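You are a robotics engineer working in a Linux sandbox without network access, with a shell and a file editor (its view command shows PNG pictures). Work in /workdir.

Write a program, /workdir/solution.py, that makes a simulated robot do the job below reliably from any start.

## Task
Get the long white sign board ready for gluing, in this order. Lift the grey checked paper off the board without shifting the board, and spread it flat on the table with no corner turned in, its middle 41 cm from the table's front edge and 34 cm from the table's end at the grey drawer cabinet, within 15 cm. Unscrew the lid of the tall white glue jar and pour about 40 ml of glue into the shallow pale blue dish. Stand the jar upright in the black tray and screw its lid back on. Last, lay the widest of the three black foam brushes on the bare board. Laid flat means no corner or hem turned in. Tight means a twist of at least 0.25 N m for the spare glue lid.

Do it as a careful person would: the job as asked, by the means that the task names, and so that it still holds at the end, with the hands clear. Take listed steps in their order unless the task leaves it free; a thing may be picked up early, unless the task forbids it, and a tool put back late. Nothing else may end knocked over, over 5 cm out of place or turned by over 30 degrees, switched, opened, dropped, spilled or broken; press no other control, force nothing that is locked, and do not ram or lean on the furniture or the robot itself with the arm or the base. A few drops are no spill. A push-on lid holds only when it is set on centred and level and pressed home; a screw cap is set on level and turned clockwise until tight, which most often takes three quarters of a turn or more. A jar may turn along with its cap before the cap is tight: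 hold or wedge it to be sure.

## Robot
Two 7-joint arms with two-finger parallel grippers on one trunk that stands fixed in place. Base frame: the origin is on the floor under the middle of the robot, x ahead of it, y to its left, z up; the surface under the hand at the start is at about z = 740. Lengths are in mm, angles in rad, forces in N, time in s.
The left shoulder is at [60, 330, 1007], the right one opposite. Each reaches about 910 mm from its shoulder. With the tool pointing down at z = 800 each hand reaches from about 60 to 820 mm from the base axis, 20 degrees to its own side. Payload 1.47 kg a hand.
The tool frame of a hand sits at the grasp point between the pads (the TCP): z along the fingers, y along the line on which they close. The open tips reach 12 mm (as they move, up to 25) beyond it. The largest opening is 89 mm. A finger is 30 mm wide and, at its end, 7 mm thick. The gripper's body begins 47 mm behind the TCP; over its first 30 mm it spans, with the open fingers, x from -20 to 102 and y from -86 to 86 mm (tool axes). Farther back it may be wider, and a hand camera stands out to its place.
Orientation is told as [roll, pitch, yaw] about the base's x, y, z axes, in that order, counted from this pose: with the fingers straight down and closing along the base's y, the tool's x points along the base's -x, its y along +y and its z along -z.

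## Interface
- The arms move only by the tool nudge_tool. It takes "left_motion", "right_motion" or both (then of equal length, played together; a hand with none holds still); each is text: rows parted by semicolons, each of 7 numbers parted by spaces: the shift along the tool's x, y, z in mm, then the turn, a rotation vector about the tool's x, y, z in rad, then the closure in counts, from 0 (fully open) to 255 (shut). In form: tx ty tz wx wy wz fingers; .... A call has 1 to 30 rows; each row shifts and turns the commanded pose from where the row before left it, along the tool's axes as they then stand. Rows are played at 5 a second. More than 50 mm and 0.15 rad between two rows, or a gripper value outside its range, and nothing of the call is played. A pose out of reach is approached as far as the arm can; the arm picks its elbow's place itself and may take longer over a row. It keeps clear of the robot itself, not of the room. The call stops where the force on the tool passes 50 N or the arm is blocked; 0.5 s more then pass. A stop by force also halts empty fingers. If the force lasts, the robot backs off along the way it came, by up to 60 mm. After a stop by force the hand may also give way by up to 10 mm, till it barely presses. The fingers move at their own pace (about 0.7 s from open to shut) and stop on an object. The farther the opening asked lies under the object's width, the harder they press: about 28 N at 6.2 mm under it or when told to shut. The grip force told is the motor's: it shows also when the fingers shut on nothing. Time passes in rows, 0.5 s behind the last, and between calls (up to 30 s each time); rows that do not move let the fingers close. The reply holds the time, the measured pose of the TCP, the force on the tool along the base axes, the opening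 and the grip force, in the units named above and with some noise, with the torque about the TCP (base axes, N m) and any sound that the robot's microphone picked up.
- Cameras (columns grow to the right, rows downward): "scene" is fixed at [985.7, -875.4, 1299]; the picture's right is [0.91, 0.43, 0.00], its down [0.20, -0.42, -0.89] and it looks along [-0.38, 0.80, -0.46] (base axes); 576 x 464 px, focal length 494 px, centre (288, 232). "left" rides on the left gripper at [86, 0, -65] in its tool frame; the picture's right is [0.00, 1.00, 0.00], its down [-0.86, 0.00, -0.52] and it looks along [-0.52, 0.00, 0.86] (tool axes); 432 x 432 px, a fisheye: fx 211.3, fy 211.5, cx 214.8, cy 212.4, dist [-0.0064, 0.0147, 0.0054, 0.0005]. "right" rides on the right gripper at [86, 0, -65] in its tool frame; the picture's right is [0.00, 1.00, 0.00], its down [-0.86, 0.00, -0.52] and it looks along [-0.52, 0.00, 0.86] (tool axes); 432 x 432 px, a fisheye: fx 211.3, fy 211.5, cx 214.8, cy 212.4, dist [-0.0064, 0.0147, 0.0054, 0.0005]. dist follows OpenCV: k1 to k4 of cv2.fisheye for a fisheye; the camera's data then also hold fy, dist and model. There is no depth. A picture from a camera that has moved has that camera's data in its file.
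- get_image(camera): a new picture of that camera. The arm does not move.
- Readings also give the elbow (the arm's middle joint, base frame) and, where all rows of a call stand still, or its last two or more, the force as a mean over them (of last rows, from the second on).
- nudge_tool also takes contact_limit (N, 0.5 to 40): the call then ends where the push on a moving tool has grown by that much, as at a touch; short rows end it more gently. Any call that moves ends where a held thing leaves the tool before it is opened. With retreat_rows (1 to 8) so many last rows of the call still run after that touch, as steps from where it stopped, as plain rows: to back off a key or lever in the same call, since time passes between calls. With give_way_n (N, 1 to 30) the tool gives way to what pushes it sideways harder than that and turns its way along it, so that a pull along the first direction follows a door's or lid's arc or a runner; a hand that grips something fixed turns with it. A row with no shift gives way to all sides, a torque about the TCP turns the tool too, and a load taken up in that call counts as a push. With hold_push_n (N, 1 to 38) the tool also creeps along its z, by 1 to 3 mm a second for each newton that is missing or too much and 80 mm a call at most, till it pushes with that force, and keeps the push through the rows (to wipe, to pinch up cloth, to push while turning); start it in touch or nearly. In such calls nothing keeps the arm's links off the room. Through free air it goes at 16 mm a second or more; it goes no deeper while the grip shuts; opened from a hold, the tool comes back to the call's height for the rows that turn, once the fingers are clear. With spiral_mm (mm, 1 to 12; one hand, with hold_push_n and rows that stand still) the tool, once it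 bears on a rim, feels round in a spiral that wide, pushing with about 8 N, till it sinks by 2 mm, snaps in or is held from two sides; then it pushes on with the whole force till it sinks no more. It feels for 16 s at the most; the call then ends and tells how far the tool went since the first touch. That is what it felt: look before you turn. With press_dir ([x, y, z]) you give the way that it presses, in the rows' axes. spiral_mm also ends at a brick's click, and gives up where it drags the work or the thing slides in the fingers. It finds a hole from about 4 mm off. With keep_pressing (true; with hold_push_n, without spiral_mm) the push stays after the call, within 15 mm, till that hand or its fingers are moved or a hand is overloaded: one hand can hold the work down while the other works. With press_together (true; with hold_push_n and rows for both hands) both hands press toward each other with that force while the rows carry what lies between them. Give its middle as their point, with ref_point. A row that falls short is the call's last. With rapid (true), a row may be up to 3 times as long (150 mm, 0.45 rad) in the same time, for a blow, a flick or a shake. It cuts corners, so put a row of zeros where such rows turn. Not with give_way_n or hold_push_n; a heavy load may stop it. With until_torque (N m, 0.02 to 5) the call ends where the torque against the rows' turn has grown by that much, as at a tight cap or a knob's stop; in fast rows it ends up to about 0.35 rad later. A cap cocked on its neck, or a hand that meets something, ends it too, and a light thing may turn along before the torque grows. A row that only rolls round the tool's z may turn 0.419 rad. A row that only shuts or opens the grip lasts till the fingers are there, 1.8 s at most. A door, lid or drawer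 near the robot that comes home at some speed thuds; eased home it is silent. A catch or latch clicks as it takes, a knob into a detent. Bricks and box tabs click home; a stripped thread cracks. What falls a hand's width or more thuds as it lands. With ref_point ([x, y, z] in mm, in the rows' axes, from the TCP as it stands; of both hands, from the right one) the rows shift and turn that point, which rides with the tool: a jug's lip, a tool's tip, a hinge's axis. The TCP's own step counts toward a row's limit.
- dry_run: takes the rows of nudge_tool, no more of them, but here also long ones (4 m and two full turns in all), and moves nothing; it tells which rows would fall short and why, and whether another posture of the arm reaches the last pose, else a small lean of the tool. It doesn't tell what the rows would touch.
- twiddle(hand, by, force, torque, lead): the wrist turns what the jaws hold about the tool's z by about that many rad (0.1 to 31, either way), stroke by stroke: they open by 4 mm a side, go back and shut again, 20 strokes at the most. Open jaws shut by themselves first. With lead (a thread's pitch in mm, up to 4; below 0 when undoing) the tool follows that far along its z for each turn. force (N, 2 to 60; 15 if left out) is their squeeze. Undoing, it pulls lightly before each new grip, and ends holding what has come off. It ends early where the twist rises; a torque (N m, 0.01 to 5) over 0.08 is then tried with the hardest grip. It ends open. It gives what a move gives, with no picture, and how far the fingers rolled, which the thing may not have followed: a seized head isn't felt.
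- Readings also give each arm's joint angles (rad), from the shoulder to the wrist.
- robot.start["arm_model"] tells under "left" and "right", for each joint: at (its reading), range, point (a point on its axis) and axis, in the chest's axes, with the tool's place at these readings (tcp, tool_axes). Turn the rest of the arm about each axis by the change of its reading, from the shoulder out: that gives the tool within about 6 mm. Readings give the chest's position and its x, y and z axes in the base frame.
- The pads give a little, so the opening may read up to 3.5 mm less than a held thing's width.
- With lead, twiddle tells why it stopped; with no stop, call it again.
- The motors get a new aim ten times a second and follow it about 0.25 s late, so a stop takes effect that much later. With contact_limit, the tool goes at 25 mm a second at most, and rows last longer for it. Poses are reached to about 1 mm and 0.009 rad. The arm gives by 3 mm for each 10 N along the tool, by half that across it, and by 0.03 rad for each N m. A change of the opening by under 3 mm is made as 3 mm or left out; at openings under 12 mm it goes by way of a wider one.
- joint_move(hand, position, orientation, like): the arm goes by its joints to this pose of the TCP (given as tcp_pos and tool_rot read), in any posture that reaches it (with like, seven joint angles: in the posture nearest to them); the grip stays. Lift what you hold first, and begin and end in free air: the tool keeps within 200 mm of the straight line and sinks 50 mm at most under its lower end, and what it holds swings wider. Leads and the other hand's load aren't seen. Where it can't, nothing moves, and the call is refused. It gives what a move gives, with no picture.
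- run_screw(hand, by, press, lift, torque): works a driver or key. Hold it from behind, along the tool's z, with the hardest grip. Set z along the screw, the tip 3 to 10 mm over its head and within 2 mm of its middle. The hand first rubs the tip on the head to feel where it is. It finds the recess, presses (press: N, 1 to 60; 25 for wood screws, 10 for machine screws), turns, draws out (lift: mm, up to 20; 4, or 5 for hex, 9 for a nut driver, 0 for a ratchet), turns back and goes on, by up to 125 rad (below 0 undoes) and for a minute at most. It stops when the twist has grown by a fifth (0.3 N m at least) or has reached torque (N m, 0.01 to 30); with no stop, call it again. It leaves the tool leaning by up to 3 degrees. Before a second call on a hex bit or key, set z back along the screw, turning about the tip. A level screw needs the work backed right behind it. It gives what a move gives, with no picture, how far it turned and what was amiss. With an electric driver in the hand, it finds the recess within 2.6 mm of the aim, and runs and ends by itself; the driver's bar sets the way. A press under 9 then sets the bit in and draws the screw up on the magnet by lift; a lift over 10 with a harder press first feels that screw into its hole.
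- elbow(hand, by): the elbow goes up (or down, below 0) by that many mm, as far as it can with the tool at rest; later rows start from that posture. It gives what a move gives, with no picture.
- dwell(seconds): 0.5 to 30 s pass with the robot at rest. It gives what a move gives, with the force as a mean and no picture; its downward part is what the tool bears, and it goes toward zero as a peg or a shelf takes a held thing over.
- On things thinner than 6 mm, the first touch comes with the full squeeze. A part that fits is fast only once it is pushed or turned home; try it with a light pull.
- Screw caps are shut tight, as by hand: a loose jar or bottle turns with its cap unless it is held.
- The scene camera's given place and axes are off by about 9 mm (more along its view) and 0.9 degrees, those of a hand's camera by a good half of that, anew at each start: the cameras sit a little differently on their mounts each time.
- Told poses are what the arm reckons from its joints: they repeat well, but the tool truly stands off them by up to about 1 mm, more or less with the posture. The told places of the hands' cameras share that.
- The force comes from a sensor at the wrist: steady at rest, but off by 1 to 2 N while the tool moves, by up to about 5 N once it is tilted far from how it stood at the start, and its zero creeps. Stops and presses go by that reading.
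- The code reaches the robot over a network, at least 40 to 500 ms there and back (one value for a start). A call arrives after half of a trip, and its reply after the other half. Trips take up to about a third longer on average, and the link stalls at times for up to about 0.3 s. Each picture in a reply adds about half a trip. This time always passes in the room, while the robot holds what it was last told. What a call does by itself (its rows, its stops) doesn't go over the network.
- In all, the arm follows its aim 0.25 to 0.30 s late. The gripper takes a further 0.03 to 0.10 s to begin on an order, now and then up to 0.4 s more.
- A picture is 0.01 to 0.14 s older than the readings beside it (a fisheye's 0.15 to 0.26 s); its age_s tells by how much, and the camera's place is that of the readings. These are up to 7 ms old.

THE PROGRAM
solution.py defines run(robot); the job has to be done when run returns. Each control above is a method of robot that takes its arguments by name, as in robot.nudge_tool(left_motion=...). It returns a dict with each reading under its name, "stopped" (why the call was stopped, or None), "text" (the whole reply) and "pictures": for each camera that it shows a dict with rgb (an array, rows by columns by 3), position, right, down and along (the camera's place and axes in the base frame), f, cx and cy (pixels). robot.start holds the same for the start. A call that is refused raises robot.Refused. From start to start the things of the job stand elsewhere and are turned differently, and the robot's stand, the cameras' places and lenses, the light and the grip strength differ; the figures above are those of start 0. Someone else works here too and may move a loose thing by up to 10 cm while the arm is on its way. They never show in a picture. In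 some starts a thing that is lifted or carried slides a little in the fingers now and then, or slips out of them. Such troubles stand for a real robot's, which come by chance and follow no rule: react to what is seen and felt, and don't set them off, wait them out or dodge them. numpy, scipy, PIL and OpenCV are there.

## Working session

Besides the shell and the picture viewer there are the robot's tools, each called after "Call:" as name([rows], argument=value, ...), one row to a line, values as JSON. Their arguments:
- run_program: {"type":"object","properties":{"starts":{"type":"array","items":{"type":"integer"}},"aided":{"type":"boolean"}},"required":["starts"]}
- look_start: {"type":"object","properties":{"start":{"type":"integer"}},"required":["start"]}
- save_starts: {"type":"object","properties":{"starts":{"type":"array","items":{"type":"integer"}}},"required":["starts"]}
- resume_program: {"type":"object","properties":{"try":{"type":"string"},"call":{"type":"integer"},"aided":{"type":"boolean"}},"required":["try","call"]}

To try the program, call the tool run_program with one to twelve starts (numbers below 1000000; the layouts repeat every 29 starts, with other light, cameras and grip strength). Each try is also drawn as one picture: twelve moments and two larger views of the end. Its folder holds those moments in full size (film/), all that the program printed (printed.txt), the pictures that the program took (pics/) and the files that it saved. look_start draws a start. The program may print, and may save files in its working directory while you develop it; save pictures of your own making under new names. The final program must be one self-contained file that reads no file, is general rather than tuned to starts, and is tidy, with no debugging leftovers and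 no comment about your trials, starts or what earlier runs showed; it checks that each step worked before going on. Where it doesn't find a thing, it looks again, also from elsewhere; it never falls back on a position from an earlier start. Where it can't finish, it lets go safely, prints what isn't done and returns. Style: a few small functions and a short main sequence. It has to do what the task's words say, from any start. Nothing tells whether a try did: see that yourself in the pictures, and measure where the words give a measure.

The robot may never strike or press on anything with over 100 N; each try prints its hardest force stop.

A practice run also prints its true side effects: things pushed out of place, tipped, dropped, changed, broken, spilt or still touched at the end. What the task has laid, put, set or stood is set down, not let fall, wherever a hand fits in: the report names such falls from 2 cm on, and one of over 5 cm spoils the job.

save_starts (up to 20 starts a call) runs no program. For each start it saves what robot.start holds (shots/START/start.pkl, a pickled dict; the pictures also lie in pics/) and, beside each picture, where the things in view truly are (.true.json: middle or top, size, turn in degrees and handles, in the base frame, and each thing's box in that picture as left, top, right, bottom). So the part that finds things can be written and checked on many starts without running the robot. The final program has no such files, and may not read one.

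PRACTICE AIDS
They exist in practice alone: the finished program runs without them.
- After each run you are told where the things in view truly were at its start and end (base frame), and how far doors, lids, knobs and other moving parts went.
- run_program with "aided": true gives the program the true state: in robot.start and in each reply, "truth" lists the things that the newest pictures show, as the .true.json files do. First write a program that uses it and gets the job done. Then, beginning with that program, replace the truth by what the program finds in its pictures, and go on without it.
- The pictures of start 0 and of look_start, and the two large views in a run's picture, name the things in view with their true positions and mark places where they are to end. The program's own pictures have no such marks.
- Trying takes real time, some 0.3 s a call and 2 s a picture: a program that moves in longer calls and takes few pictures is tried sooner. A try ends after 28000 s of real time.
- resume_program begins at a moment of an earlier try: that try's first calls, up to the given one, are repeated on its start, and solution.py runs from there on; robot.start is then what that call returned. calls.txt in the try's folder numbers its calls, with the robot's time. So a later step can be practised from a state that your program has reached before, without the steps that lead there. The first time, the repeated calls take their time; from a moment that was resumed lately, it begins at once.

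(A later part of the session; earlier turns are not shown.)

```bash
cd /workdir/dev; ls; ls parts; wc -l parts/*.py; cat build.sh; cat parts/a_core.py
```

```text
build.sh
dbg1.py
dbg2.py
dbg3.py
dishv.py
e1.py
e10.py
e2.py
e3.py
e4.py
e5.py
e6.py
e7.py
e8.py
e9.py
ed.py
fake.py
geo.py
jarcurve.py
k.py
k2.py
k3.py
k4.py
lay.py
lib0.py
light.py
mkplans.py
mont.py
o.py
parts
parts_v1
parts_v2
parts_v3
summ.py
sv.py
t1.py
t2.py
t3.py
t4.py
t5.py
t6.py
t7.py
t8.py
t9.py
vis.py
a_core.py
b_truth.py
b_vision.py
c_steps.py
model0.py
plans.py
x1.py
x2.py
x3.py
x_curve.py
x_dump.py
x_pour.py
x_press.py
x_spiral.py
x_stretch.py
x_t.py
z_aid.py
  340 parts/a_core.py
   40 parts/b_truth.py
  295 parts/b_vision.py
  673 parts/c_steps.py
    2 parts/model0.py
    1 parts/plans.py
   26 parts/x1.py
   22 parts/x2.py
   40 parts/x3.py
   16 parts/x_curve.py
   14 parts/x_dump.py
   13 parts/x_pour.py
   21 parts/x_press.py
   17 parts/x_spiral.py
   18 parts/x_stretch.py
    7 parts/x_t.py
   39 parts/z_aid.py
 1584 total
#!/bin/bash
cd /workdir/dev/parts
if [ "$1" = truth ]; then cat a_core.py b_vision.py b_truth.py c_steps.py z_aid.py $2 > /workdir/solution.py; else cat a_core.py b_vision.py c_steps.py z_aid.py $2 > /workdir/solution.py; fi
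python3 -m py_compile /workdir/solution.py
"""Gets the sign board ready for gluing: paper off, glue poured, jar shut in the tray, brush on the board.

Lengths are in mm, angles in rad. A pose is a pair (position of the TCP, matrix of the tool's axes).
"""
import itertools
from dataclasses import dataclass

import cv2
import numpy as np
from scipy import ndimage
from scipy.optimize import least_squares, minimize
from scipy.spatial.transform import Rotation

UP, STILL = np.array([0.0, 0.0, 1.0]), np.zeros(3)
STRAIGHT_DOWN = np.diag([-1.0, 1.0, -1.0])
CAMERA_MOUNT = np.array([86.0, 0.0, -65.0])
OPEN, SHUT = 89.0, 0.0

TABLE = 740.0
TRAVEL = TABLE + 230
PAPER_SIZE, PAPER_GOAL = (280.0, 150.0), np.array([410.0, -340.0, 0.0])
BOARD_SIZE, BOARD_TOP = (480.0, 150.0), TABLE + 5
TRAY_SIZE, TRAY_FLOOR, TRAY_TOP = (153.0, 99.0), TABLE + 4, TABLE + 16
DISH_RADIUS, DISH_TOP = 52.5, TABLE + 33
JAR_RADIUS, JAR_HEIGHT, MOUTH_RADIUS = 28.0, 96.0, 20.3
LID_RADIUS, LID_HEIGHT, LID_ON_JAR = 25.2, 14.0, 99.0
GLUE_ML = 40.0


class Trouble(Exception):
    """A step did not go as planned."""


class Dropped(Trouble):
    """A thing has left the fingers."""

    def __init__(self, name, point):
        super().__init__("the %s slipped out of the fingers" % name)
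        self.name, self.point = name, point


# ---------------------------------------------------------------- geometry

def turn(vector):
    return Rotation.from_rotvec(vector).as_matrix()


def heading(azimuth):
    return np.array([np.cos(azimuth), np.sin(azimuth), 0.0])


def azimuth_of(vector):
    return float(np.arctan2(vector[1], vector[0]))


def at_height(point, z):
    return np.array([point[0], point[1], z], float)


def apart(a, b):
    return float(np.hypot(a[0] - b[0], a[1] - b[1]))


def pointing(azimuth, lean=0.0):
    """Tool axes with the camera toward azimuth and the fingers leaning that way from straight down."""
    return turn(UP * (azimuth + np.pi)) @ turn([0.0, lean, 0.0]) @ STRAIGHT_DOWN


def raised(pose, z):
    return at_height(pose[0], z), pose[1]


def above(pose, height):
    return pose[0] + height * UP, pose[1]


@dataclass
class Spot:
    """Where a thing is: a point of it, and the azimuth of its long axis."""
    point: np.ndarray
    azimuth: float = 0.0


# ---------------------------------------------------------------- planning

class Kinematics:
    """One arm's geometry, for many postures at once."""

    def __init__(self, start, side):
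        model, chest = start["arm_model"][side], np.array(start["chest position"])
        self.zero = np.array(model["at"])
        self.low, self.high = np.array(model["range"]).T
        self.low[3] = max(self.low[3], 0.35)
        self.points = np.array(model["point"]) + chest
        self.axes = np.array(model["axis"])
        self.axes /= np.linalg.norm(self.axes, axis=1, keepdims=True)
        self.tcp, self.tool = np.array(model["tcp"]) + chest, np.array(model["tool_axes"]).T
        self.shoulder, self.refused = self.points[1], []

    def forward(self, q):
        rot, shift, points, axes = np.tile(np.eye(3), (len(q), 1, 1)), 0.0, [], []
        for point, axis, angle in zip(self.points, self.axes, (q - self.zero).T):
            points.append(rot @ point + shift)
            axes.append(rot @ axis)
            rot = rot @ turn(angle[:, None] * axis)
            shift = points[-1] - rot @ point
        return rot @ self.tcp + shift, rot @ self.tool, np.stack(points, 1), np.stack(axes, 1)

    def margins(self, q):
        return np.minimum(q - self.low, self.high - q)

    def solve(self, q, p, rot, rounds):
        """Moves the postures q by least steps to the poses; also gives the joints' places and who arrived."""
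        for _ in range(rounds):
            tcp, tool, points, axes = self.forward(q)
            error = np.hstack([(p - tcp) / 300, Rotation.from_matrix(rot @ tool.transpose(0, 2, 1)).as_rotvec()])
            jac = np.concatenate([np.cross(axes, tcp[:, None] - points) / 300, axes], 2)
            eased = jac * (self.margins(q) / 0.15).clip(0.1, 1)[..., None]
            step = (eased @ np.linalg.solve(jac.transpose(0, 2, 1) @ eased + 1e-3 * np.eye(6), error[..., None]))[..., 0]
            q = np.clip(q + step / np.maximum(1, np.abs(step).max(1, keepdims=True) / 0.5), self.low, self.high)
        return q, points, np.linalg.norm(error, axis=1) < 0.01

    def seeds(self, p, level):
        """Postures to start the search from, for a level or a downward tool at p."""
        swing = azimuth_of(p - self.shoulder) * -np.sign(self.shoulder[1])
        if level:
            return [[swing + a, 0.8, b, 2.1, 1.5, 1.3, -2.6] for a, b in ((-1.4, 0.9), (-0.9, 0.4), (-0.5, 0), (0.2, -0.5))]
        return [[swing, 0.3, 0, 1.6, 0, 1.2, roll] for roll in (-2, 0, 2)]

    def wrist(self, pose):
        return pose[0] - 323 * pose[1][:, 2] - self.shoulder

    def excess(self, pose):
        """By how much a pose lies too far out for the arm."""
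        wrist = self.wrist(pose)
        return np.hypot(*wrist[:2]) - np.sqrt(680 ** 2 - wrist[2] ** 2)

    def overhead(self, pose):
        """The pose lifted into the free air over the table, and drawn in as far as the arm's reach demands."""
        pose = raised(pose, max(pose[0][2], TRAVEL))
        return pose[0] - max(self.excess(pose), 0) * heading(azimuth_of(self.wrist(pose))), pose[1]


def hand_balls(width):
    """The hand as balls (x, y, z, radius) in the tool's frame; the first six are the fingers."""
    links = ((5, 10, 15), (8, -18, 17), (20, -52, 22))
    fingers = [[0, way * (width / 2 + out), z, radius] for way in (-1, 1) for out, z, radius in links]
    return np.array(fingers + [[0, 0, -80, 45], [-20, 0, -100, 38], [0, 0, -140, 45], [0, 0, -195, 45],
                               [0, 0, -250, 48], [88, 0, -70, 30]], float)


def clearance(p, rot, joints, width, things):
    """Least gap between hand or forearm and the things, which are upright cylinders (x, y, radius, top)."""
    balls = hand_balls(width)
    forearm = [joints[:, 5] + (joints[:, 3] - joints[:, 5]) * k for k in (0, 0.2, 0.4)]
    centres = np.concatenate([p[:, None] + balls[:, :3] @ rot.transpose(0, 2, 1), np.stack(forearm, 1)], 1)
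    across = np.linalg.norm(centres[:, :, None, :2] - things[:, :2], axis=3) - things[:, 2]
    over = centres[:, :, None, 2] - things[:, 3]
    gaps = np.hypot(across.clip(0), over.clip(0)).min(2) - np.append(balls[:, 3], [55] * 3)
    return np.minimum(gaps.min(1), joints[:, 5, 2] - TABLE - 70)


def rehearse(arm, paths, things, width, posture=None):
    """Follows each path (a list of poses) as the arm would, from posture or else from the best one overhead.

    Gives for each path how much room it leaves (1 is ample, 0 none) and the posture to start from.
    """
    if posture is None:
        paths = [[arm.overhead(path[0])] + path for path in paths]
    starts = [arm.seeds(path[0][0], path[0][1][2, 2] > -0.3) if posture is None else [posture] for path in paths]
    owner = np.array([i for i, seeds in enumerate(starts) for _ in seeds])
    p, rot = (np.array([[pose[k] for pose in path] for path in paths])[owner] for k in (0, 1))
    columns = [[arm.shoulder[0], side * arm.shoulder[1], 65, arm.shoulder[2] + 40] for side in (1, -1)]
    things = np.array(columns + list(things))

    def advance(q, p, rot, rounds):
        q, joints, arrived = arm.solve(q, p, rot, rounds)
        limits = 0.1 + arm.margins(q).min(1) / 0.33
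        elbow = np.minimum((joints[:, 3, 2] - arm.shoulder[2]) / 50, (np.hypot(joints[:, 3, 0] + 40, joints[:, 3, 1]) - 165) / 25)
        room = np.minimum.reduce([limits, elbow, clearance(p, rot, joints, width, things) / 15])
        return q, np.where(arrived, room, -9.0).clip(max=1)

    first, room = advance(np.array([seed for seeds in starts for seed in seeds], float), p[:, 0], rot[:, 0], 30)
    q = first
    for refused in arm.refused:
        room[np.abs(first - refused).max(1) < 0.15] = -9.0
    for k in range(1, p.shape[1]):
        swing = Rotation.from_matrix(rot[:, k] @ rot[:, k - 1].transpose(0, 2, 1)).as_rotvec()
        shift = p[:, k] - p[:, k - 1]
        steps = int(max(np.abs(shift).max() / 60, np.abs(swing).max() / 0.3)) + 1
        for part in np.arange(1, steps + 1) / steps:
            q, here = advance(q, p[:, k - 1] + shift * part, turn(swing * part) @ rot[:, k - 1], 4)
            room = np.minimum(room, here)
    merit = room - 0.05 * np.abs(first[:, 2])
    best = [np.flatnonzero(owner == i)[merit[owner == i].argmax()] for i in range(len(paths))]
    return room[best], first[best]


def rank(options, things, width, from_here=False):
    """Sorts the options (hand, cost, path) that have room, cheap and roomy ones first, as (hand, path, posture)."""
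    rated = []
    for hand in dict.fromkeys(option[0] for option in options):
        own = [option for option in options if option[0] is hand]
        paths = [[hand.pose] * from_here + path for _, _, path in own]
        rooms, postures = rehearse(hand.arm, paths, things, width, hand.joints if from_here else None)
        rated += [(cost - room - 2 * min(room, 0.4), hand, path, q) for (_, cost, path), room, q in zip(own, rooms, postures) if room > 0]
    if not rated:
        raise Trouble("no arm has a clear way there")
    return [entry[1:] for entry in sorted(rated, key=lambda entry: entry[0])]


# ---------------------------------------------------------------- one hand

LOAD_BALLS = {"jar": [[-45, 0, 18, 30], [-15, 0, 13, 30], [15, 0, 8, 30]], "lid": [[0, 0, 17, 26]]}


class Hand:
    """Moves one hand by poses in the base frame and keeps its latest readings."""

    def __init__(self, robot, side):
        self.robot, self.side = robot, side
        self.sign = 1 if side == "left" else -1
        self.arm = Kinematics(robot.start, side)
        self.opening, self.holds, self.held_width = OPEN, None, 0.0
        self.camera_error = np.zeros(3)
        self.read(robot.start)

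    def read(self, reply):
        """Takes over a reply's readings, notices a lost load, and gives any other reason for a stop."""
        side, stopped = self.side, reply.get("stopped") or ""
        self.p = np.array(reply[side + "_tcp_pos"])
        self.rot = Rotation.from_euler("xyz", reply[side + "_tool_rot"]).as_matrix() @ STRAIGHT_DOWN
        self.joints = np.array(reply[side + "_joint angles"])
        self.force = np.array(reply.get(side + "_mean force", reply[side + "_ft_force"]))
        self.moment = np.array(reply[side + "_moment"])
        self.width = reply[side + "_width"]
        if self.holds and self.width < self.held_width / 2:
            name, self.holds = self.holds, None
            raise Dropped(name, self.p)
        if "left the tool" in stopped:
            return self.fingers(*[self.opening] * 4)
        return stopped

    @property
    def pose(self):
        return self.p, self.rot

    @property
    def azimuth(self):
        """Where a level hand points."""
        return azimuth_of(self.rot[:, 2])

    def balls(self, count=None):
        """The hand, or its first count balls, and its load, as (centre, radius) in the base frame."""
        own = [*hand_balls(self.width)[:count], *LOAD_BALLS.get(self.holds, [])]
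        return [(self.p + self.rot @ ball[:3], ball[3] + 4) for ball in own]

    def play(self, rows, **options):
        """Plays rows (shift, turn, opening) and gives the reason if they were stopped."""
        for first in range(0, len(rows), 30):
            text = "; ".join("%.3f %.3f %.3f %.5f %.5f %.5f " % (*shift, *swing) + "%.0f" % np.interp(
                opening, [0, 9.9, 18.9, 36.8, 54.1, 72, 88.8], [255, 230, 200, 150, 100, 50, 0])
                for shift, swing, opening in rows[first:first + 30])
            self.opening = rows[first:first + 30][-1][2]
            stopped = self.read(self.robot.nudge_tool(**{self.side + "_motion": text}, **options))
            if stopped:
                return stopped
        return ""

    def rows_to(self, poses, step, swing):
        p, rot, rows = self.p, self.rot, []
        for goal, goal_rot in poses:
            spin = Rotation.from_matrix(rot.T @ goal_rot).as_rotvec()
            count = int(max(np.linalg.norm(goal - p) / step, np.linalg.norm(spin) / swing)) + 1
            rows += [((rot @ turn(spin * k / count)).T @ (goal - p) / count, spin / count, self.opening) for k in range(count)]
            p, rot = goal, goal_rot
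        return rows

    def move(self, *poses, step=30.0, swing=0.12, within=2.5):
        """Goes straight from pose to pose and makes sure of the last one."""
        for _ in range(3):
            stopped = self.play(self.rows_to(poses, step, swing))
            if stopped:
                raise Trouble(stopped)
            poses = poses[-1:]
            miss = np.linalg.norm(poses[0][0] - self.p)
            if miss < within and Rotation.from_matrix(self.rot.T @ poses[0][1]).magnitude() < 0.02:
                return
        if miss > within + 5:
            raise Trouble("the %s hand fell short" % self.side)

    def touch(self, pose, force=3.0):
        """Goes slowly toward pose and tells whether something stopped it."""
        return bool(self.play(self.rows_to([pose], 5.0, 0.05), contact_limit=force))

    def rise(self):
        """Goes up into the free air over the table."""
        if self.p[2] < TRAVEL - 25:
            self.move(raised(self.pose, max(self.p[2], TABLE + 135)), self.arm.overhead(self.pose), step=25, within=20)

    def travel(self, pose, posture):
        """Goes through the free air to pose, by the joints."""
        self.rise()
        p, rot = self.arm.overhead(pose)
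        orientation = Rotation.from_matrix(rot @ STRAIGHT_DOWN).as_euler("xyz")
        try:
            stopped = self.read(self.robot.joint_move(hand=self.side, position=p.tolist(), orientation=orientation.tolist(),
                                                      like=posture.tolist()))
        except self.robot.Refused:
            self.arm.refused.append(posture)
            raise
        if stopped:
            raise Trouble(stopped)
        if np.linalg.norm(pose[0] - self.p) > 2.5:
            self.move(pose)

    def fingers(self, *openings, **options):
        """Takes the fingers through these openings, one a row, with the tool at rest."""
        return self.play([(STILL, STILL, opening) for opening in openings], **options)

    def grip(self, width, name):
        """Shuts the fingers gently on a thing of that width."""
        self.fingers(width + 8, width + 4, width, width - 4, SHUT, SHUT)
        self.expect(width, name)

    def expect(self, width, name):
        if abs(self.width - width) > 4:
            raise Trouble("the %s is not between the fingers" % name)

    def carry(self, name):
        """From now on every reading is checked for the thing in the fingers."""
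        self.holds, self.held_width = name, self.width

    def release(self, *openings):
        self.holds = None
        self.fingers(*openings)

    def feel(self):
        self.fingers(*[self.opening] * 3)
        return self.force
```

```bash
cd /workdir/dev; cat parts/b_vision.py
```

```text
# ---------------------------------------------------------------- pictures

GRIPPER_ROW = 362


def project(picture, points):
    """The pixels (column, row) at which a hand camera's picture shows points."""
    rays = points - picture["position"]
    x, y, z = (rays @ np.array(picture[axis]) for axis in ("right", "down", "along"))
    off = np.hypot(x, y).clip(1e-9)
    angle = np.arctan2(off, z)
    scale = angle * (1 + sum(k * angle ** (2 * n + 2) for n, k in enumerate(picture["dist"]))) / off
    return picture["cx"] + picture["f"] * scale * x, picture["cy"] + picture["fy"] * scale * y


def balance(rgb):
    """A picture's colours with the cast taken out and the table's white as 1."""
    part = rgb[30:240, 50:-50].reshape(-1, 3).astype(np.float32)
    grey = part.mean(1)
    sound = part[(grey > 0.6 * np.percentile(grey, 92)) & (part.max(1) < 250)]
    cast = np.median(sound / sound.mean(1, keepdims=True), axis=0) if len(sound) > 200 else np.ones(3)
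    brightest = 254 / cast.max()
    return np.float32(np.minimum(rgb / cast, brightest) / min(np.percentile(grey, 88), brightest))


def colours(picture, points):
    """The colours at a sheet of points; NaN where the picture does not show them."""
    u, v = project(picture, points)
    seen = cv2.remap(picture["rgb"], np.float32(u), np.float32(v), cv2.INTER_LINEAR)
    hidden = (v < 1) | (v > GRIPPER_ROW) | (np.abs(u - picture["cx"]) > 210) | (np.hypot(u - picture["cx"], v - picture["cy"]) > 232)
    rays = points - picture["position"]
    distances = np.linalg.norm(rays, axis=-1)
    for centre, radius in picture["in_front"]:
        offset = centre - picture["position"]
        along = rays @ offset / distances
        hidden |= (along > 0) & (along < distances) & (offset @ offset - along ** 2 < radius ** 2)
    seen[hidden] = np.nan
    return seen


def brightness(rgb):
    return rgb.mean(-1)


def warmth(rgb):
    return (rgb[..., 0] - rgb[..., 2]) / (rgb[..., 0] + rgb[..., 2] + 0.2)


def teal(rgb):
    return (rgb[..., 1] + rgb[..., 2] - 2 * rgb[..., 0]) / (rgb[..., 1] + rgb[..., 2] + 2 * rgb[..., 0] + 0.4)


def ramp(values, none, full):
    return np.clip((values - none) / (full - none), 0, 1)


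class Plan:
    """The pictures put together as a map of the level z, each place taken from the steepest view of it."""

    def __init__(self, pictures, near, z, cell):
        low, high = ([130, -800], [1250, 1050]) if near is None else (near[0][:2] - near[1], near[0][:2] + near[1])
        self.low, self.cell = np.array(low, float), cell
        self.x, self.y = np.meshgrid(np.arange(low[0], high[0], cell), np.arange(low[1], high[1], cell), indexing="ij")
        points = np.stack([self.x, self.y, np.full_like(self.x, z)], -1)
        self.rgb, nearest = np.ones(points.shape, np.float32), np.full(self.x.shape, np.inf)
        for picture in pictures:
            seen = colours(picture, points)
            distance = np.linalg.norm(points - picture["position"], axis=-1)
            better = np.isfinite(seen[..., 0]) & (distance < nearest) & (distance < 2.4 * (picture["position"][2] - z))
            self.rgb[better], nearest[better] = seen[better], distance[better]
        self.known = np.isfinite(nearest)
        self.light = self.rgb.mean(2)

    def blur(self, image, mm):
        return cv2.GaussianBlur(image.astype(np.float32), (0, 0), mm / self.cell)

    def best(self, pattern, azimuths, least):
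        """Where a pattern fits best, if its score reaches least.

        The pattern lists (weight, map, points): each adds the map's mean over the points, given along and across.
        """
        known = self.known.astype(np.float32)
        size = int(max(np.linalg.norm(points, axis=1).max() for _, _, points in pattern) / self.cell) + 1
        found = []
        for azimuth in azimuths:
            score = 0
            for weight, image, points in pattern:
                kernel = np.zeros((2 * size + 1,) * 2, np.float32)
                np.add.at(kernel, tuple(np.round(points @ turn(-azimuth * UP)[:2, :2] / self.cell + size).astype(int).T), 1 / len(points))
                total, share = (cv2.filter2D(np.float32(a), -1, kernel, borderType=cv2.BORDER_CONSTANT) for a in (image * known, known))
                score = score + weight * total / share.clip(0.6 if weight > 0 else 0.2)
            cell = np.unravel_index(score.argmax(), score.shape)
            found.append((score[cell], self.x[cell], self.y[cell], 100 * azimuth))

        def misfit(guess):
            total = 0
            for weight, image, points in pattern:
                cells = ((points @ turn(-guess[2] / 100 * UP)[:2, :2] + guess[:2] - self.low) / self.cell).T
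                values, share = (ndimage.map_coordinates(a, cells, order=1).mean() for a in (image * known, known))
                total -= weight * values / max(share, 0.6 if weight > 0 else 0.2)
            return total

        guess = np.array(max(found)[1:])
        fit = minimize(misfit, guess, method="Nelder-Mead", options={"initial_simplex": guess + 4 * np.eye(4, 3), "xatol": 0.2})
        self.score = -fit.fun  # AID
        SCORES.append(self.score)  # AID
        return Spot(at_height(fit.x, TABLE), fit.x[2] / 100) if -fit.fun >= least else None


SCORES = []  # AID


def patch(along, across, step=2.0):
    """The points of a rectangle, from its bounds along and across."""
    axes = [np.linspace(low, high, int((high - low) / step) + 1) for low, high in (along, across)]
    return np.stack(np.meshgrid(*axes), -1).reshape(-1, 2)


def frame(size, inner, outer, step=2.0):
    """The points that lie between inner and outer outside the edge of a rectangle."""
    half = np.array(size) / 2
    points = patch((-half[0] - outer, half[0] + outer), (-half[1] - outer, half[1] + outer), step)
    return points[(np.abs(points) - half).max(1) >= inner]


def ring(inner, outer, step=2.0):
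    points = patch((-outer, outer), (-outer, outer), step)
    radii = np.linalg.norm(points, axis=1)
    return points[(radii >= inner) & (radii <= outer)]


def fit_circle(picture, centre, radius, measure, reach):
    """Fits a level circle of about that radius to an edge near it, across which measure(colour) falls outward.

    Gives its centre, its radius and the share of it that shows as an edge.
    """
    normals = np.array([heading(azimuth) for azimuth in np.linspace(0, 2 * np.pi, 90, endpoint=False)])
    circle = np.array([centre[0], centre[1], radius])
    for span in (reach, reach / 2, 2.0):
        offsets = circle[2] + np.arange(-span - 1.5, span + 1.51, 0.25)
        middle = at_height(circle, centre[2])
        profiles = ndimage.gaussian_filter1d(measure(colours(picture, middle + normals[:, None] * offsets[:, None])), 1.0, 0, mode="wrap")
        falls = np.nan_to_num(-ndimage.gaussian_filter1d(profiles, 3.0, 1, order=1, mode="nearest"))[:, 6:-6]
        edges = (middle + normals * offsets[6:-6][falls.argmax(1), None])[:, :2]
        weights = np.sqrt(falls.max(1).clip(0, 0.004) / 0.004)

        def misses(guess):
            return np.linalg.norm(edges - guess[:2], axis=1) - guess[2]

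        circle = least_squares(lambda guess: np.append(weights * misses(guess), guess[2] - radius), circle, loss="cauchy", f_scale=span / 5).x
    return at_height(circle, centre[2]), circle[2], np.mean((np.abs(misses(circle)) < 1.0) & (weights > 0.6))


# ---------------------------------------------------------------- finding things

def around(spot, radius):
    return spot and (spot.point, radius)


def find_paper(pictures, near=None):
    plan = Plan(pictures, around(near, 300), BOARD_TOP, 3.0)
    mean = plan.blur(plan.light, 9)
    grain = np.sqrt(plan.blur((plan.light - plan.blur(plan.light, 5)) ** 2, 9)) / mean.clip(0.1)
    checked = ramp(grain, 0.025, 0.055) * ramp(mean, 0.22, 0.35) * ramp(plan.blur(np.abs(warmth(plan.rgb)), 9), 0.2, 0.12)
    dim = ramp(mean / cv2.dilate(mean, np.ones((75, 75))), 0.93, 0.75) * checked
    inside = patch((-PAPER_SIZE[0] / 2, PAPER_SIZE[0] / 2), (-PAPER_SIZE[1] / 2, PAPER_SIZE[1] / 2), 4)
    return plan.best([(1, dim, inside), (-0.5, dim, frame(PAPER_SIZE, 2, 24, 4))], np.arange(0, np.pi, 0.13), 0.5)


def find_tray(pictures, near=None):
    plan = Plan(pictures, around(near, 230), TRAY_TOP - 4, 2.5)
    dark = ramp(plan.light, 0.55, 0.3)
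    inside = patch((-TRAY_SIZE[0] / 2, TRAY_SIZE[0] / 2), (-TRAY_SIZE[1] / 2, TRAY_SIZE[1] / 2), 3)
    black = dark * ramp(np.abs(warmth(plan.rgb)), 0.15, 0.08)
    return plan.best([(1, black, inside), (-0.6, dark, frame(TRAY_SIZE, 2, 16, 3))], np.arange(0, np.pi, 0.13), 0.6)


def find_dish(pictures, near=None):
    plan = Plan(pictures, around(near, 200), DISH_TOP, 2.5)
    rgb = plan.blur(plan.rgb, 2)
    blue = ramp(teal(rgb), 0.015, 0.045) * ramp(np.abs(rgb[..., 2] - rgb[..., 1]) / (plan.light + 0.1), 0.08, 0.04)
    return plan.best([(1, blue, ring(DISH_RADIUS - 12, DISH_RADIUS)), (-1, blue, ring(DISH_RADIUS + 2, DISH_RADIUS + 16))], [0.0], 0.5)


def find_brush(pictures, near=None):
    """The brush with a head of the widest kind: its neck, and the azimuth from handle to head."""
    plan = Plan(pictures, around(near, 230), TABLE + 10, 2.5 if near else 4.0)
    dark = ramp(plan.light, 0.6, 0.4) * ramp(warmth(plan.rgb), 0.12, 0.07)
    wood = ramp(warmth(plan.rgb), 0.04, 0.12) * ramp(plan.light, 0.3, 0.45)
    flanks = [patch(*bounds, 2.5) for way in (-1, 1) for bounds in (((-90, -8), sorted((11 * way, 19 * way))), ((6, 56), sorted((27 * way, 36 * way))))]
    rims = np.vstack([patch((4, 60), sorted((17 * way, 23 * way)), 2.5) for way in (-1, 1)])
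    pattern = [(0.5, wood, patch((-96, 0), (-3, 3))), (-0.5, wood, np.vstack(flanks[::2])), (0.25, dark, patch((0, 62), (-14, 14), 2.5)),
               (0.25, dark, rims), (-0.1, dark, np.vstack(flanks[1::2] + [patch((-14, -3), (-24, 24))]))]
    return plan.best(pattern, np.arange(0, 2 * np.pi, 0.1), 0.6)


def ring_mean(plan, image, inner, outer, along=None):
    """For each place of the plan, a map's mean over a ring round it, or the mean of its outward part along an axis."""
    axis = np.arange(-16, 17) * plan.cell
    offsets = np.stack(np.meshgrid(axis, axis, indexing="ij"), -1)
    radii = np.linalg.norm(offsets, axis=-1).clip(1e-6)
    where = (radii >= inner) & (radii < outer)
    kernel = where / where.sum() * (1 if along is None else offsets[..., along] / radii)
    return cv2.filter2D(np.float32(image), -1, np.float32(kernel))


def round_edge(plan, radius, faint):
    """How surely it gets lighter outward across a circle round each place of the plan; and the plan's steepness."""
    slope = np.stack(np.gradient(plan.blur(plan.light, 1.2), plan.cell), -1) * ndimage.binary_erosion(plan.known, iterations=3)[..., None]
    steep = np.linalg.norm(slope, axis=-1)
    return sum(ring_mean(plan, slope[..., k] / (steep + faint), radius - 1.8, radius + 1.8, k) for k in (0, 1)), steep


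def lid_likeness(plan):
    edge, steep = round_edge(plan, LID_RADIUS, 0.006)
    flaws = ramp(steep, 0.004, 0.02) + ramp(plan.blur(plan.light, 1.2), 0.8, 0.6) + ramp(np.abs(plan.blur(teal(plan.rgb), 3)), 0.015, 0.04)
    in_dish = ring_mean(plan, ramp(teal(plan.rgb), 0.02, 0.045), LID_RADIUS + 3, LID_RADIUS + 9)
    return -edge - ring_mean(plan, flaws, 0, LID_RADIUS - 6) - 0.5 * in_dish


def mouth_likeness(plan):
    edge, steep = round_edge(plan, MOUTH_RADIUS - 1, 0.015)
    return edge - ring_mean(plan, ramp(plan.light, 0.2, 0.14) + ramp(steep, 0.02, 0.05), 0, MOUTH_RADIUS - 5)


def find_round(pictures, near, height, likeness, least, radius, measure):
    """A round face at that height over what it stands on; in a single picture its edge is fitted finely."""
    foot = near.point[2] if near else TABLE
    plans = [Plan([picture], around(near, 170), foot + height, 2.2) for picture in pictures]
    shown = np.array([ring_mean(plan, plan.known, 0, radius + 4) > 0.97 for plan in plans])
    score = (np.array([likeness(plan) for plan in plans]) * shown).sum(0) / np.sqrt(shown.sum(0).clip(1))
    cell = np.unravel_index(score.argmax(), score.shape)
    SCORES.append(score[cell])  # AID
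    if score[cell] < least:
        return None
    centre = np.array([plans[0].x[cell], plans[0].y[cell], foot + height])
    if len(pictures) == 1:
        centre = fit_circle(pictures[0], centre, radius, measure, 4.0)[0]
    return Spot(at_height(centre, foot))


def find_shut_jar(pictures, near=None):
    return find_round(pictures, near, LID_ON_JAR, lid_likeness, 0.25, LID_RADIUS, brightness)


def find_loose_lid(pictures, near=None):
    return find_round(pictures, near, LID_HEIGHT, lid_likeness, 0.25, LID_RADIUS, brightness)


def find_open_jar(pictures, near=None):
    """The jar's mouth, by the bright rim round its dark inside."""
    return find_round(pictures, near, JAR_HEIGHT, mouth_likeness, 0.45, MOUTH_RADIUS, lambda rgb: -brightness(rgb))


def find_board(pictures, near=None):
    """The bare board, by the thin shadow round it."""
    plan = Plan(pictures, around(near, 450), BOARD_TOP - 2, 3.0)
    groove = cv2.morphologyEx(plan.blur(plan.light, 1.5), cv2.MORPH_BLACKHAT, np.ones((7, 7)))
    line = plan.blur(cv2.dilate(np.float32(ramp(groove, 0.015, 0.06)), np.ones((3, 3))), 2)
    pattern = [(1, line, frame(BOARD_SIZE, -2, 2, 3)), (-1, np.maximum(line, ramp(plan.light, 0.7, 0.5)), frame(BOARD_SIZE, -75, -12, 7))]
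    return plan.best(pattern, np.arange(0, np.pi, 0.04), 0.6)


def find_corner(pictures, near=None):
    """The table's front corner at its left end, where the drawer cabinet stands."""
    plan = Plan(pictures, None, TABLE, 6.0)
    white = ramp(plan.light, 0.5, 0.7)
    strips = [np.vstack([patch(band, (-400, -40), 6), patch((40, 280), [-bound for bound in band[::-1]], 6)]) for band in ((3, 40), (-40, -3))]
    return plan.best([(1, white, strips[0]), (-1, white, strips[1])], [0.0], 0.6)


def glue_in_dish(picture, dish):
    """How many ml the puddle in the dish holds, by its width; this reads finely only till the floor is covered."""
    rim, radius, share = fit_circle(picture, at_height(dish, DISH_TOP), DISH_RADIUS, teal, 8.0)
    if share < 0.3:
        raise Trouble("the dish is not where it was")
    level = DISH_TOP - 24
    plan = Plan([picture], (rim, 60), level, 0.5)
    part = (DISH_TOP - level) / (picture["position"][2] - level)
    through = [(1 - part) * along + part * picture["position"][k] - rim[k] for k, along in enumerate((plan.x, plan.y))]
    inside = np.maximum(np.hypot(*through), np.hypot(plan.x - rim[0], plan.y - rim[1])) < radius - 3
    cream = (plan.blur(warmth(plan.rgb), 0.7) > 0.015) & inside & (plan.light > 0.45)
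    labels, count = ndimage.label(ndimage.binary_opening(cream, iterations=2))
    if not count:
        return 0.0
    puddle = np.argwhere(labels == 1 + np.bincount(labels.ravel())[1:].argmax()).astype(np.int32)
    width = np.sqrt(cv2.contourArea(cv2.convexHull(puddle)) / np.pi) * plan.cell * DISH_RADIUS / radius
    SCORES.append((round(float(width), 1), round(float(radius), 1), round(float(share), 2)))  # AID
    return float(np.interp(width, [0, 12, 24, 33, 39.3, 41.2, 43.8], [0, 2.3, 9, 17, 25, 33, 57]))


FINDERS = dict(corner=find_corner, paper=find_paper, board=find_board, tray=find_tray, dish=find_dish,
               jar=find_shut_jar, lid=find_loose_lid, brush=find_brush)
```

```bash
cd /workdir/dev; sed -n 1,360p parts/c_steps.py
```

```text
# ---------------------------------------------------------------- the bench

def log(bench, tag, *values):  # AID
    print("%6.1f #%d %s" % (bench.robot.now, bench.robot.n, tag), *[np.round(v, 2) if isinstance(v, (float, np.ndarray)) else v for v in values])  # AID


def view_pose(point, distance, azimuth, lean):
    """The pose from which the hand's camera has point at that distance, well clear of the fingers."""
    rot = pointing(azimuth, lean)
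    return point - rot @ (CAMERA_MOUNT + distance * np.array([-0.3, 0.0, 0.95])), rot


class Bench:
    """The two hands and what is known of the table."""

    def __init__(self, robot):
        self.robot = robot
        self.hands = [Hand(robot, "left"), Hand(robot, "right")]
        self.holder = self.turner = None
        self.spots, self.overview = {}, []
        self.jar_open = self.brush_laid = False
        self.setbacks, self.tilted = 0, 0.0

    def other(self, hand):
        return self.hands[hand is self.hands[0]]

    def free_hands(self):
        return [hand for hand in self.hands if hand.holds != "jar"]

    def find(self, name, pictures, near=None):
        return (find_open_jar if name == "jar" and self.jar_open else FINDERS[name])(pictures, near)

    def things(self, jar=True):
        """What stands in the arms' way, as cylinders."""
        own = [("dish", DISH_RADIUS, DISH_TOP)] + jar * [("jar", JAR_RADIUS, TRAY_FLOOR + LID_ON_JAR)]
        return [[*self.spots[name].point[:2], radius, top] for name, radius, top in own if name in self.spots]

    def go(self, options, things=(), width=OPEN, alone=True):
        """Takes the hand of the best option to the first pose of its path, with the other hand out of the way."""
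        for hand, path, posture in rank(options, things, width)[:5]:
            if alone and self.other(hand) in self.free_hands():
                self.park(self.other(hand))
            try:
                hand.travel(path[0], posture)
                return hand, path
            except self.robot.Refused:
                continue
        raise Trouble("no arm finds a way there")

    def park(self, hand):
        end = self.spots["corner"].point[1] - 90 if hand.holds else np.inf
        spot = np.array([300.0, min(hand.sign * 600, end), TRAVEL + 80])
        if np.linalg.norm(hand.p - spot) > 10:
            self.go([(hand, abs(way - 0.6), [(spot, pointing(hand.sign * way))]) for way in (0.6, 0.0, 1.2, -0.6)], alone=False)

    def look(self, hand):
        picture = dict(self.robot.get_image(camera=hand.side)["pictures"][hand.side])
        picture["rgb"] = balance(picture["rgb"])
        picture["position"] = np.array(picture["position"]) - hand.rot @ hand.camera_error
        picture["in_front"] = hand.balls(6) + self.other(hand).balls()
        return picture

    def survey(self, *names):
        """Looks for things over the whole table, and from other places again for those that do not show."""
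        left, right = self.hands
        views = ((right, 430, -330, 0.1), (left, 430, 650, 0.1), (right, 740, -230, 0.55),
                 (right, 430, -480, 0.1), (left, 740, 250, 0.55), (left, 430, 130, 0.1))
        for shift in (0, 90, -90):
            self.overview = []
            for hand, x, y, lean in views:
                if hand in self.free_hands():
                    rot = pointing(shift / 300, lean)
                    self.go([(hand, 0, [(np.array([x, y + shift, TABLE + 420]) - rot @ CAMERA_MOUNT, rot)])], alone=False)
                    self.overview.append(self.look(hand))
            found = {name: self.find(name, self.overview) for name in names}
            log(self, "survey", np.array(SCORES[-len(names):]), *[self.robot.miss(name, spot) for name, spot in found.items()])  # AID
            self.spots.update({name: spot for name, spot in found.items() if spot})
            names = [name for name in names if not found[name]]
            if not names:
                return
        raise Trouble("the %s is not to be seen" % names[0])

    def locate(self, name, distance=280.0):
        """Looks at a thing from close by, and if it does not show, from farther off and from other sides."""
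        for farther, swing in ((0, 0.0), (110, 0.6), (110, -0.6)):
            point, options = self.spots[name].point, []
            for hand, lean in itertools.product(self.free_hands(), (0.1, 0.25, 0.5, 0.7, 0.9)):
                azimuth = azimuth_of(point - hand.arm.shoulder) + swing
                cost = abs(lean - 0.25) + apart(point, hand.arm.shoulder) / 1000
                options.append((hand, cost, [view_pose(point, distance + farther, azimuth, lean)]))
            if self.glance(self.go(options, self.things())[0], name):
                return self.spots[name]
        self.survey(name)
        return self.spots[name]

    def glance(self, hand, name):
        """Looks for a thing from where the hand is."""
        spot = self.find(name, [self.look(hand)], self.spots[name])
        log(self, "glance", hand.side, self.robot.miss(name, spot), SCORES[-1])  # AID
        if spot:
            self.spots[name] = spot
        return spot

    def confirm(self, hand, name, within=15.0):
        """Makes sure that a thing is still where it was last seen."""
        point, seen = self.spots[name].point, self.glance(hand, name)
        if not seen or apart(seen.point, point) > within:
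            raise Trouble("the %s is not where it was" % name)
        return seen

    def free_places(self, near, gap):
        """Points of the bare table round near, nearest first, that have a gap to everything on it."""
        plan = Plan(self.overview, (near, 280), TABLE, 4.0)
        rgb = plan.blur(plan.rgb, 3)
        bare = plan.known & (brightness(rgb) > 0.6) & (np.ptp(rgb, axis=2) < 0.08)
        gaps = ndimage.distance_transform_edt(bare) * plan.cell
        taken = [(self.spots[name].point, radius) for name, radius in (("dish", DISH_RADIUS), ("tray", 70), ("paper", 130))]
        for radius, azimuth in itertools.product((50, 90, 130, 180), np.arange(12) * np.pi / 6):
            point = at_height(near, TABLE) + radius * heading(azimuth)
            cell = tuple(np.int32((point[:2] - plan.low) / plan.cell))
            if min(gaps[cell], *[apart(point, centre) - size for centre, size in taken]) > gap:
                yield point


# ---------------------------------------------------------------- paper

PINCH, PINCH_INSET = 40.0, 22.0


def pinch_pose(middle, azimuth, reach, lean, surface):
    """The fingertips on a sheet, near the edge that lies reach back from its middle."""
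    rot = pointing(azimuth, lean)
    return at_height(middle, surface) - (reach - PINCH_INSET) * heading(azimuth) - rot @ [-15 * (lean > 0), 0, 24], rot


def pinch(hand, take, effort):
    """Gathers a fold between the fingers while their tips bear on the sheet; wider and harder with more effort."""
    hand.opening = PINCH + 6 * effort
    hand.move(above(take, 12))
    hand.touch(above(take, -12))
    hand.fingers(*[hand.opening] * 3, *np.linspace(hand.opening, SHUT, 8), SHUT, SHUT, SHUT,
                 hold_push_n=6 + 2 * effort, press_dir=(hand.rot.T @ -UP).tolist())


def spread(hand, lay):
    """Sets the pinched sheet down, lets it spring open and presses the fold flat."""
    hand.touch(above(lay, -12), 2)
    hand.release(14, 22, 30, 30)
    hand.move(above(lay, 45), step=10)
    hand.fingers(SHUT, SHUT)
    hand.touch(above(lay, -12), 6)
    hand.move(above(lay, 60), step=10)


def move_paper(bench):
    """Pinches the paper up by one edge and spreads it at its place, unless it lies there."""
    paper, goal = bench.locate("paper", 330), bench.spots["corner"].point + PAPER_GOAL
    if apart(paper.point, goal) < 90:
        return True
    options, carry = [], TABLE + 135
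    for hand, quarter, lean, azimuth in itertools.product(bench.hands, range(4), np.arange(0, 0.85, 0.1), (-0.3, 0.0, 0.3)):
        reach = PAPER_SIZE[quarter % 2] / 2
        take = pinch_pose(paper.point, paper.azimuth + quarter * np.pi / 2, reach, lean, BOARD_TOP)
        lay = pinch_pose(goal, azimuth, reach, lean, TABLE)
        options.append((hand, lean + 0.3 * (quarter % 2 == 0) + abs(azimuth), [raised(take, carry), take, raised(take, carry), raised(lay, carry), lay]))
    hand, (_, take, lift, over, lay) = bench.go(options, bench.things(), PINCH)
    bench.confirm(hand, "paper", 30)
    pinch(hand, take, min(bench.setbacks, 2))
    hand.move(lift, step=10)
    log(bench, "paper lifted", hand.side, hand.width, take[1][:, 2])  # AID
    if hand.width < 0.7:
        raise Trouble("the paper did not come along")
    hand.carry("paper")
    hand.move(over, above(lay, 14), step=18, swing=0.07)
    bench.spots["paper"] = Spot(goal)
    spread(hand, lay)


# ---------------------------------------------------------------- taking the jar

HOLD_LEAN, HOLD_HEIGHT, HOLD_SHORT = np.pi / 2 - 0.175, 59.0, 10.0
CARRY = DISH_TOP + 20 + HOLD_HEIGHT
LID_GRIP, LID_OPENING, STROKE, PITCH = LID_ON_JAR + 9, 65.0, 0.8, 3.0


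def hold_pose(foot, azimuth):
    """A level hand round the body of a standing jar."""
    return foot + HOLD_HEIGHT * UP - HOLD_SHORT * heading(azimuth), pointing(azimuth, HOLD_LEAN)


def pour_pose(hand, dish, azimuth, tilt):
    """The held jar tilted with its lip over the middle of the dish."""
    along = heading(azimuth)
    lip = (JAR_HEIGHT - HOLD_HEIGHT) * np.sin(tilt) + 22 * np.cos(tilt) + 5
    p = at_height(dish, CARRY) - hand.sign * lip * np.cross(UP, along) - HOLD_SHORT * along
    return p, turn(-hand.sign * tilt * along) @ pointing(azimuth, HOLD_LEAN)


def lid_path(holder, foot, azimuth):
    """Over the lid, then round it at both ends of a stroke, with the camera away from the hand that holds the jar."""
    p, middle = foot + LID_GRIP * UP, azimuth + 0.15 * holder.sign
    return [(at_height(p, TRAVEL), pointing(middle))] + [(p, pointing(middle + way * STROKE / 2)) for way in (-1, 1)]


def hold_azimuths(hand):
    return -hand.sign * np.arange(0.7, 2.4, 0.2)


def lid_rooms(bench, holder, foot):
    paths = [lid_path(holder, foot, azimuth) for azimuth in hold_azimuths(holder)]
    return rehearse(bench.other(holder).arm, paths, bench.things(jar=False), LID_OPENING)[0]


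def plan_hold(bench, holder, foot):
    """The best way for this hand to hold a jar that stands there, with pouring and the tray in mind: room, azimuth, posture."""
    dish, tray, azimuths = bench.spots["dish"].point, at_height(bench.spots["tray"].point, TRAY_FLOOR), hold_azimuths(holder)
    pairs, paths = list(itertools.product(azimuths, azimuths)), []
    for first, last in pairs:
        take, stand = hold_pose(foot, first), hold_pose(tray, last)
        pours = [pour_pose(holder, dish, (first + last) / 2, tilt) for tilt in (0, 1.7, 0)]
        paths.append([take, raised(take, CARRY), *pours, raised(stand, CARRY), stand])
    rooms, postures = rehearse(holder.arm, paths, bench.things(jar=False), 2 * JAR_RADIUS)
    only_passing = bench.jar_open and foot[2] < TRAY_FLOOR
    lids = np.ones(len(azimuths)) if only_passing else lid_rooms(bench, holder, foot)
    rooms = np.minimum(rooms, np.minimum.outer(lids, lid_rooms(bench, holder, tray)).ravel())
    best = np.argmax(rooms - [0.02 * (abs(first - last) + abs(abs(first) - 1.5)) for first, last in pairs])
    return rooms[best], pairs[best][0], postures[best]


def sight(bench, hand, name):
    """Finds the jar or its lid from above with the hand turned two ways, which also shows how its camera is off."""
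    over = at_height(bench.spots[name].point, TRAVEL)
    azimuth = azimuth_of(over - hand.arm.shoulder)
    options = [(hand, 0.1 * abs(swing), [(over, pointing(azimuth + swing + way)) for way in (-0.55, 0.55)]) for swing in (0, -0.8, 0.8)]
    path = bench.go(options)[1]
    first, first_rot = bench.confirm(hand, name, 25), hand.rot
    hand.move(path[1])
    second = bench.confirm(hand, name)
    error = np.linalg.solve((hand.rot - first_rot)[:2, :2], (second.point - first.point)[:2])
    hand.camera_error[:2] += error
    second.point[:2] -= hand.rot[:2, :2] @ error
    log(bench, "calibrated", hand.camera_error, bench.robot.miss(name, second))  # AID
    return second.point


def grip_lid(hand, pose):
    """Comes down round the lid and grips it. Gives the force that was read with nothing held."""
    hand.opening = LID_OPENING
    hand.move(above(pose, 32), within=0.6)
    if hand.touch(pose):
        raise Trouble("the fingers do not get round the lid")
    idle = hand.feel()
    hand.grip(2 * LID_RADIUS, "lid")
    return idle


def shift_jar(bench, place):
    """Carries the shut jar by its lid to a place where a hand gets at its body."""
    hand = min(bench.hands, key=lambda hand: apart(hand.arm.shoulder, bench.spots["jar"].point))
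    take = sight(bench, hand, "jar") + LID_GRIP * UP, hand.rot
    lay = place + LID_GRIP * UP, hand.rot
    grip_lid(hand, take)
    hand.carry("jar")
    hand.move(above(take, 40), above(lay, 40), above(lay, 15), step=10)
    hand.touch(above(lay, -8), 2)
    hand.release(56, LID_OPENING, OPEN)
    bench.spots["jar"] = Spot(place)


def choose_hold(bench):
    """Chooses the hand that is to hold the jar, after shifting the shut jar if it stands badly for both."""
    jar, plans = bench.spots["jar"].point, []
    hands, others = ([bench.holder], []) if bench.tilted or bench.jar_open else (bench.hands, bench.free_places(jar, JAR_RADIUS + 20))
    for place in (jar, *itertools.islice(others, 24)):
        plans += [(*plan_hold(bench, hand, place), hand, place) for hand in hands]
        room, azimuth, posture, holder, place = max(plans, key=lambda plan: plan[0] + 0.1 * (plan[4] is jar))
        if room > 0.33:
            break
    if room < 0:
        raise Trouble("no hand gets at the jar")
    log(bench, "hold plan", holder.side, room, azimuth, posture, place - jar)  # AID
    if place is not jar:
        shift_jar(bench, place)
    return holder, azimuth, posture


def hold_jar(bench):
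    """One hand takes hold of the jar's body where it stands, unless it has it; the other is to turn the lid."""
    if bench.holder and bench.holder.holds:
        return
    if bench.setbacks:
        bench.locate("jar", 330)
    holder, azimuth, posture = choose_hold(bench)
    turner = bench.other(holder)
    take = hold_pose(sight(bench, turner, "jar"), azimuth)
    bench.park(turner)
    holder.opening = OPEN
    holder.travel(above(take, LID_ON_JAR + 40 - HOLD_HEIGHT), posture)
    if holder.touch(take):
        raise Trouble("the fingers do not get round the jar")
    holder.move(take, within=0.7)
    holder.grip(2 * JAR_RADIUS - 1, "jar")
    holder.carry("jar")
    bench.holder, bench.turner = holder, turner
    log(bench, "jar held", holder.width, holder.joints)  # AID


# ---------------------------------------------------------------- the lid

def roll_rows(angle, opening, sink=0.0, swing=0.28):
    """Rows that turn a hand about its fingers' axis, clockwise from above for a positive angle."""
    count = int(abs(angle) / swing) + 1
    return [(UP * sink / count, UP * angle / count, opening)] * count


def regrip_rows(angle, sink=0.0):
    return [(STILL, STILL, LID_OPENING)] + roll_rows(angle, LID_OPENING, sink) + [(STILL, STILL, 54.0), (STILL, STILL, SHUT)]


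def lid_resists(turner, idle, rows=()):
    """Plays rows, then pulls the gripped lid up by 3 mm and tells whether the jar holds it back."""
    stopped = turner.play([*rows, (-3 * UP, STILL, SHUT)] + [(STILL, STILL, SHUT)] * 3)
    if stopped:
        raise Trouble(stopped)
    turner.expect(2 * LID_RADIUS, "lid")
    return (idle - turner.force)[2] > 1.5


def over_jar(bench, end):
    """The turning hand looks at the held jar from above. Gives its pose round the lid, at that end of a stroke."""
    holder, turner = bench.holder, bench.turner
    bench.go([(turner, 0, lid_path(holder, bench.spots["jar"].point, holder.azimuth))])
    return lid_path(holder, bench.confirm(turner, "jar", 8).point, holder.azimuth)[end]


def unscrew(bench):
    """Turns the lid back stroke by stroke till it comes away."""
    if bench.jar_open:
        return True
    hold_jar(bench)
    turner, rows = bench.turner, []
    idle = grip_lid(turner, over_jar(bench, 1))
    for _ in range(20):
        held = lid_resists(turner, idle, rows + roll_rows(-STROKE, SHUT, -PITCH * STROKE / (2 * np.pi)))
        log(bench, "pull", turner.width, turner.force - idle, turner.p[2])  # AID
        if not held and not turner.touch(above(turner.pose, 16), 6):
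            turner.expect(2 * LID_RADIUS, "lid")
            turner.carry("lid")
            bench.jar_open = True
            turner.rise()
            return True
        rows = [(3 * UP, STILL, SHUT)] + regrip_rows(STROKE)
    raise Trouble("the lid does not come off")


def fetch_lid(bench):
    """Picks the lid up from the table, with the other hand off the jar meanwhile."""
    turner = bench.turner
```

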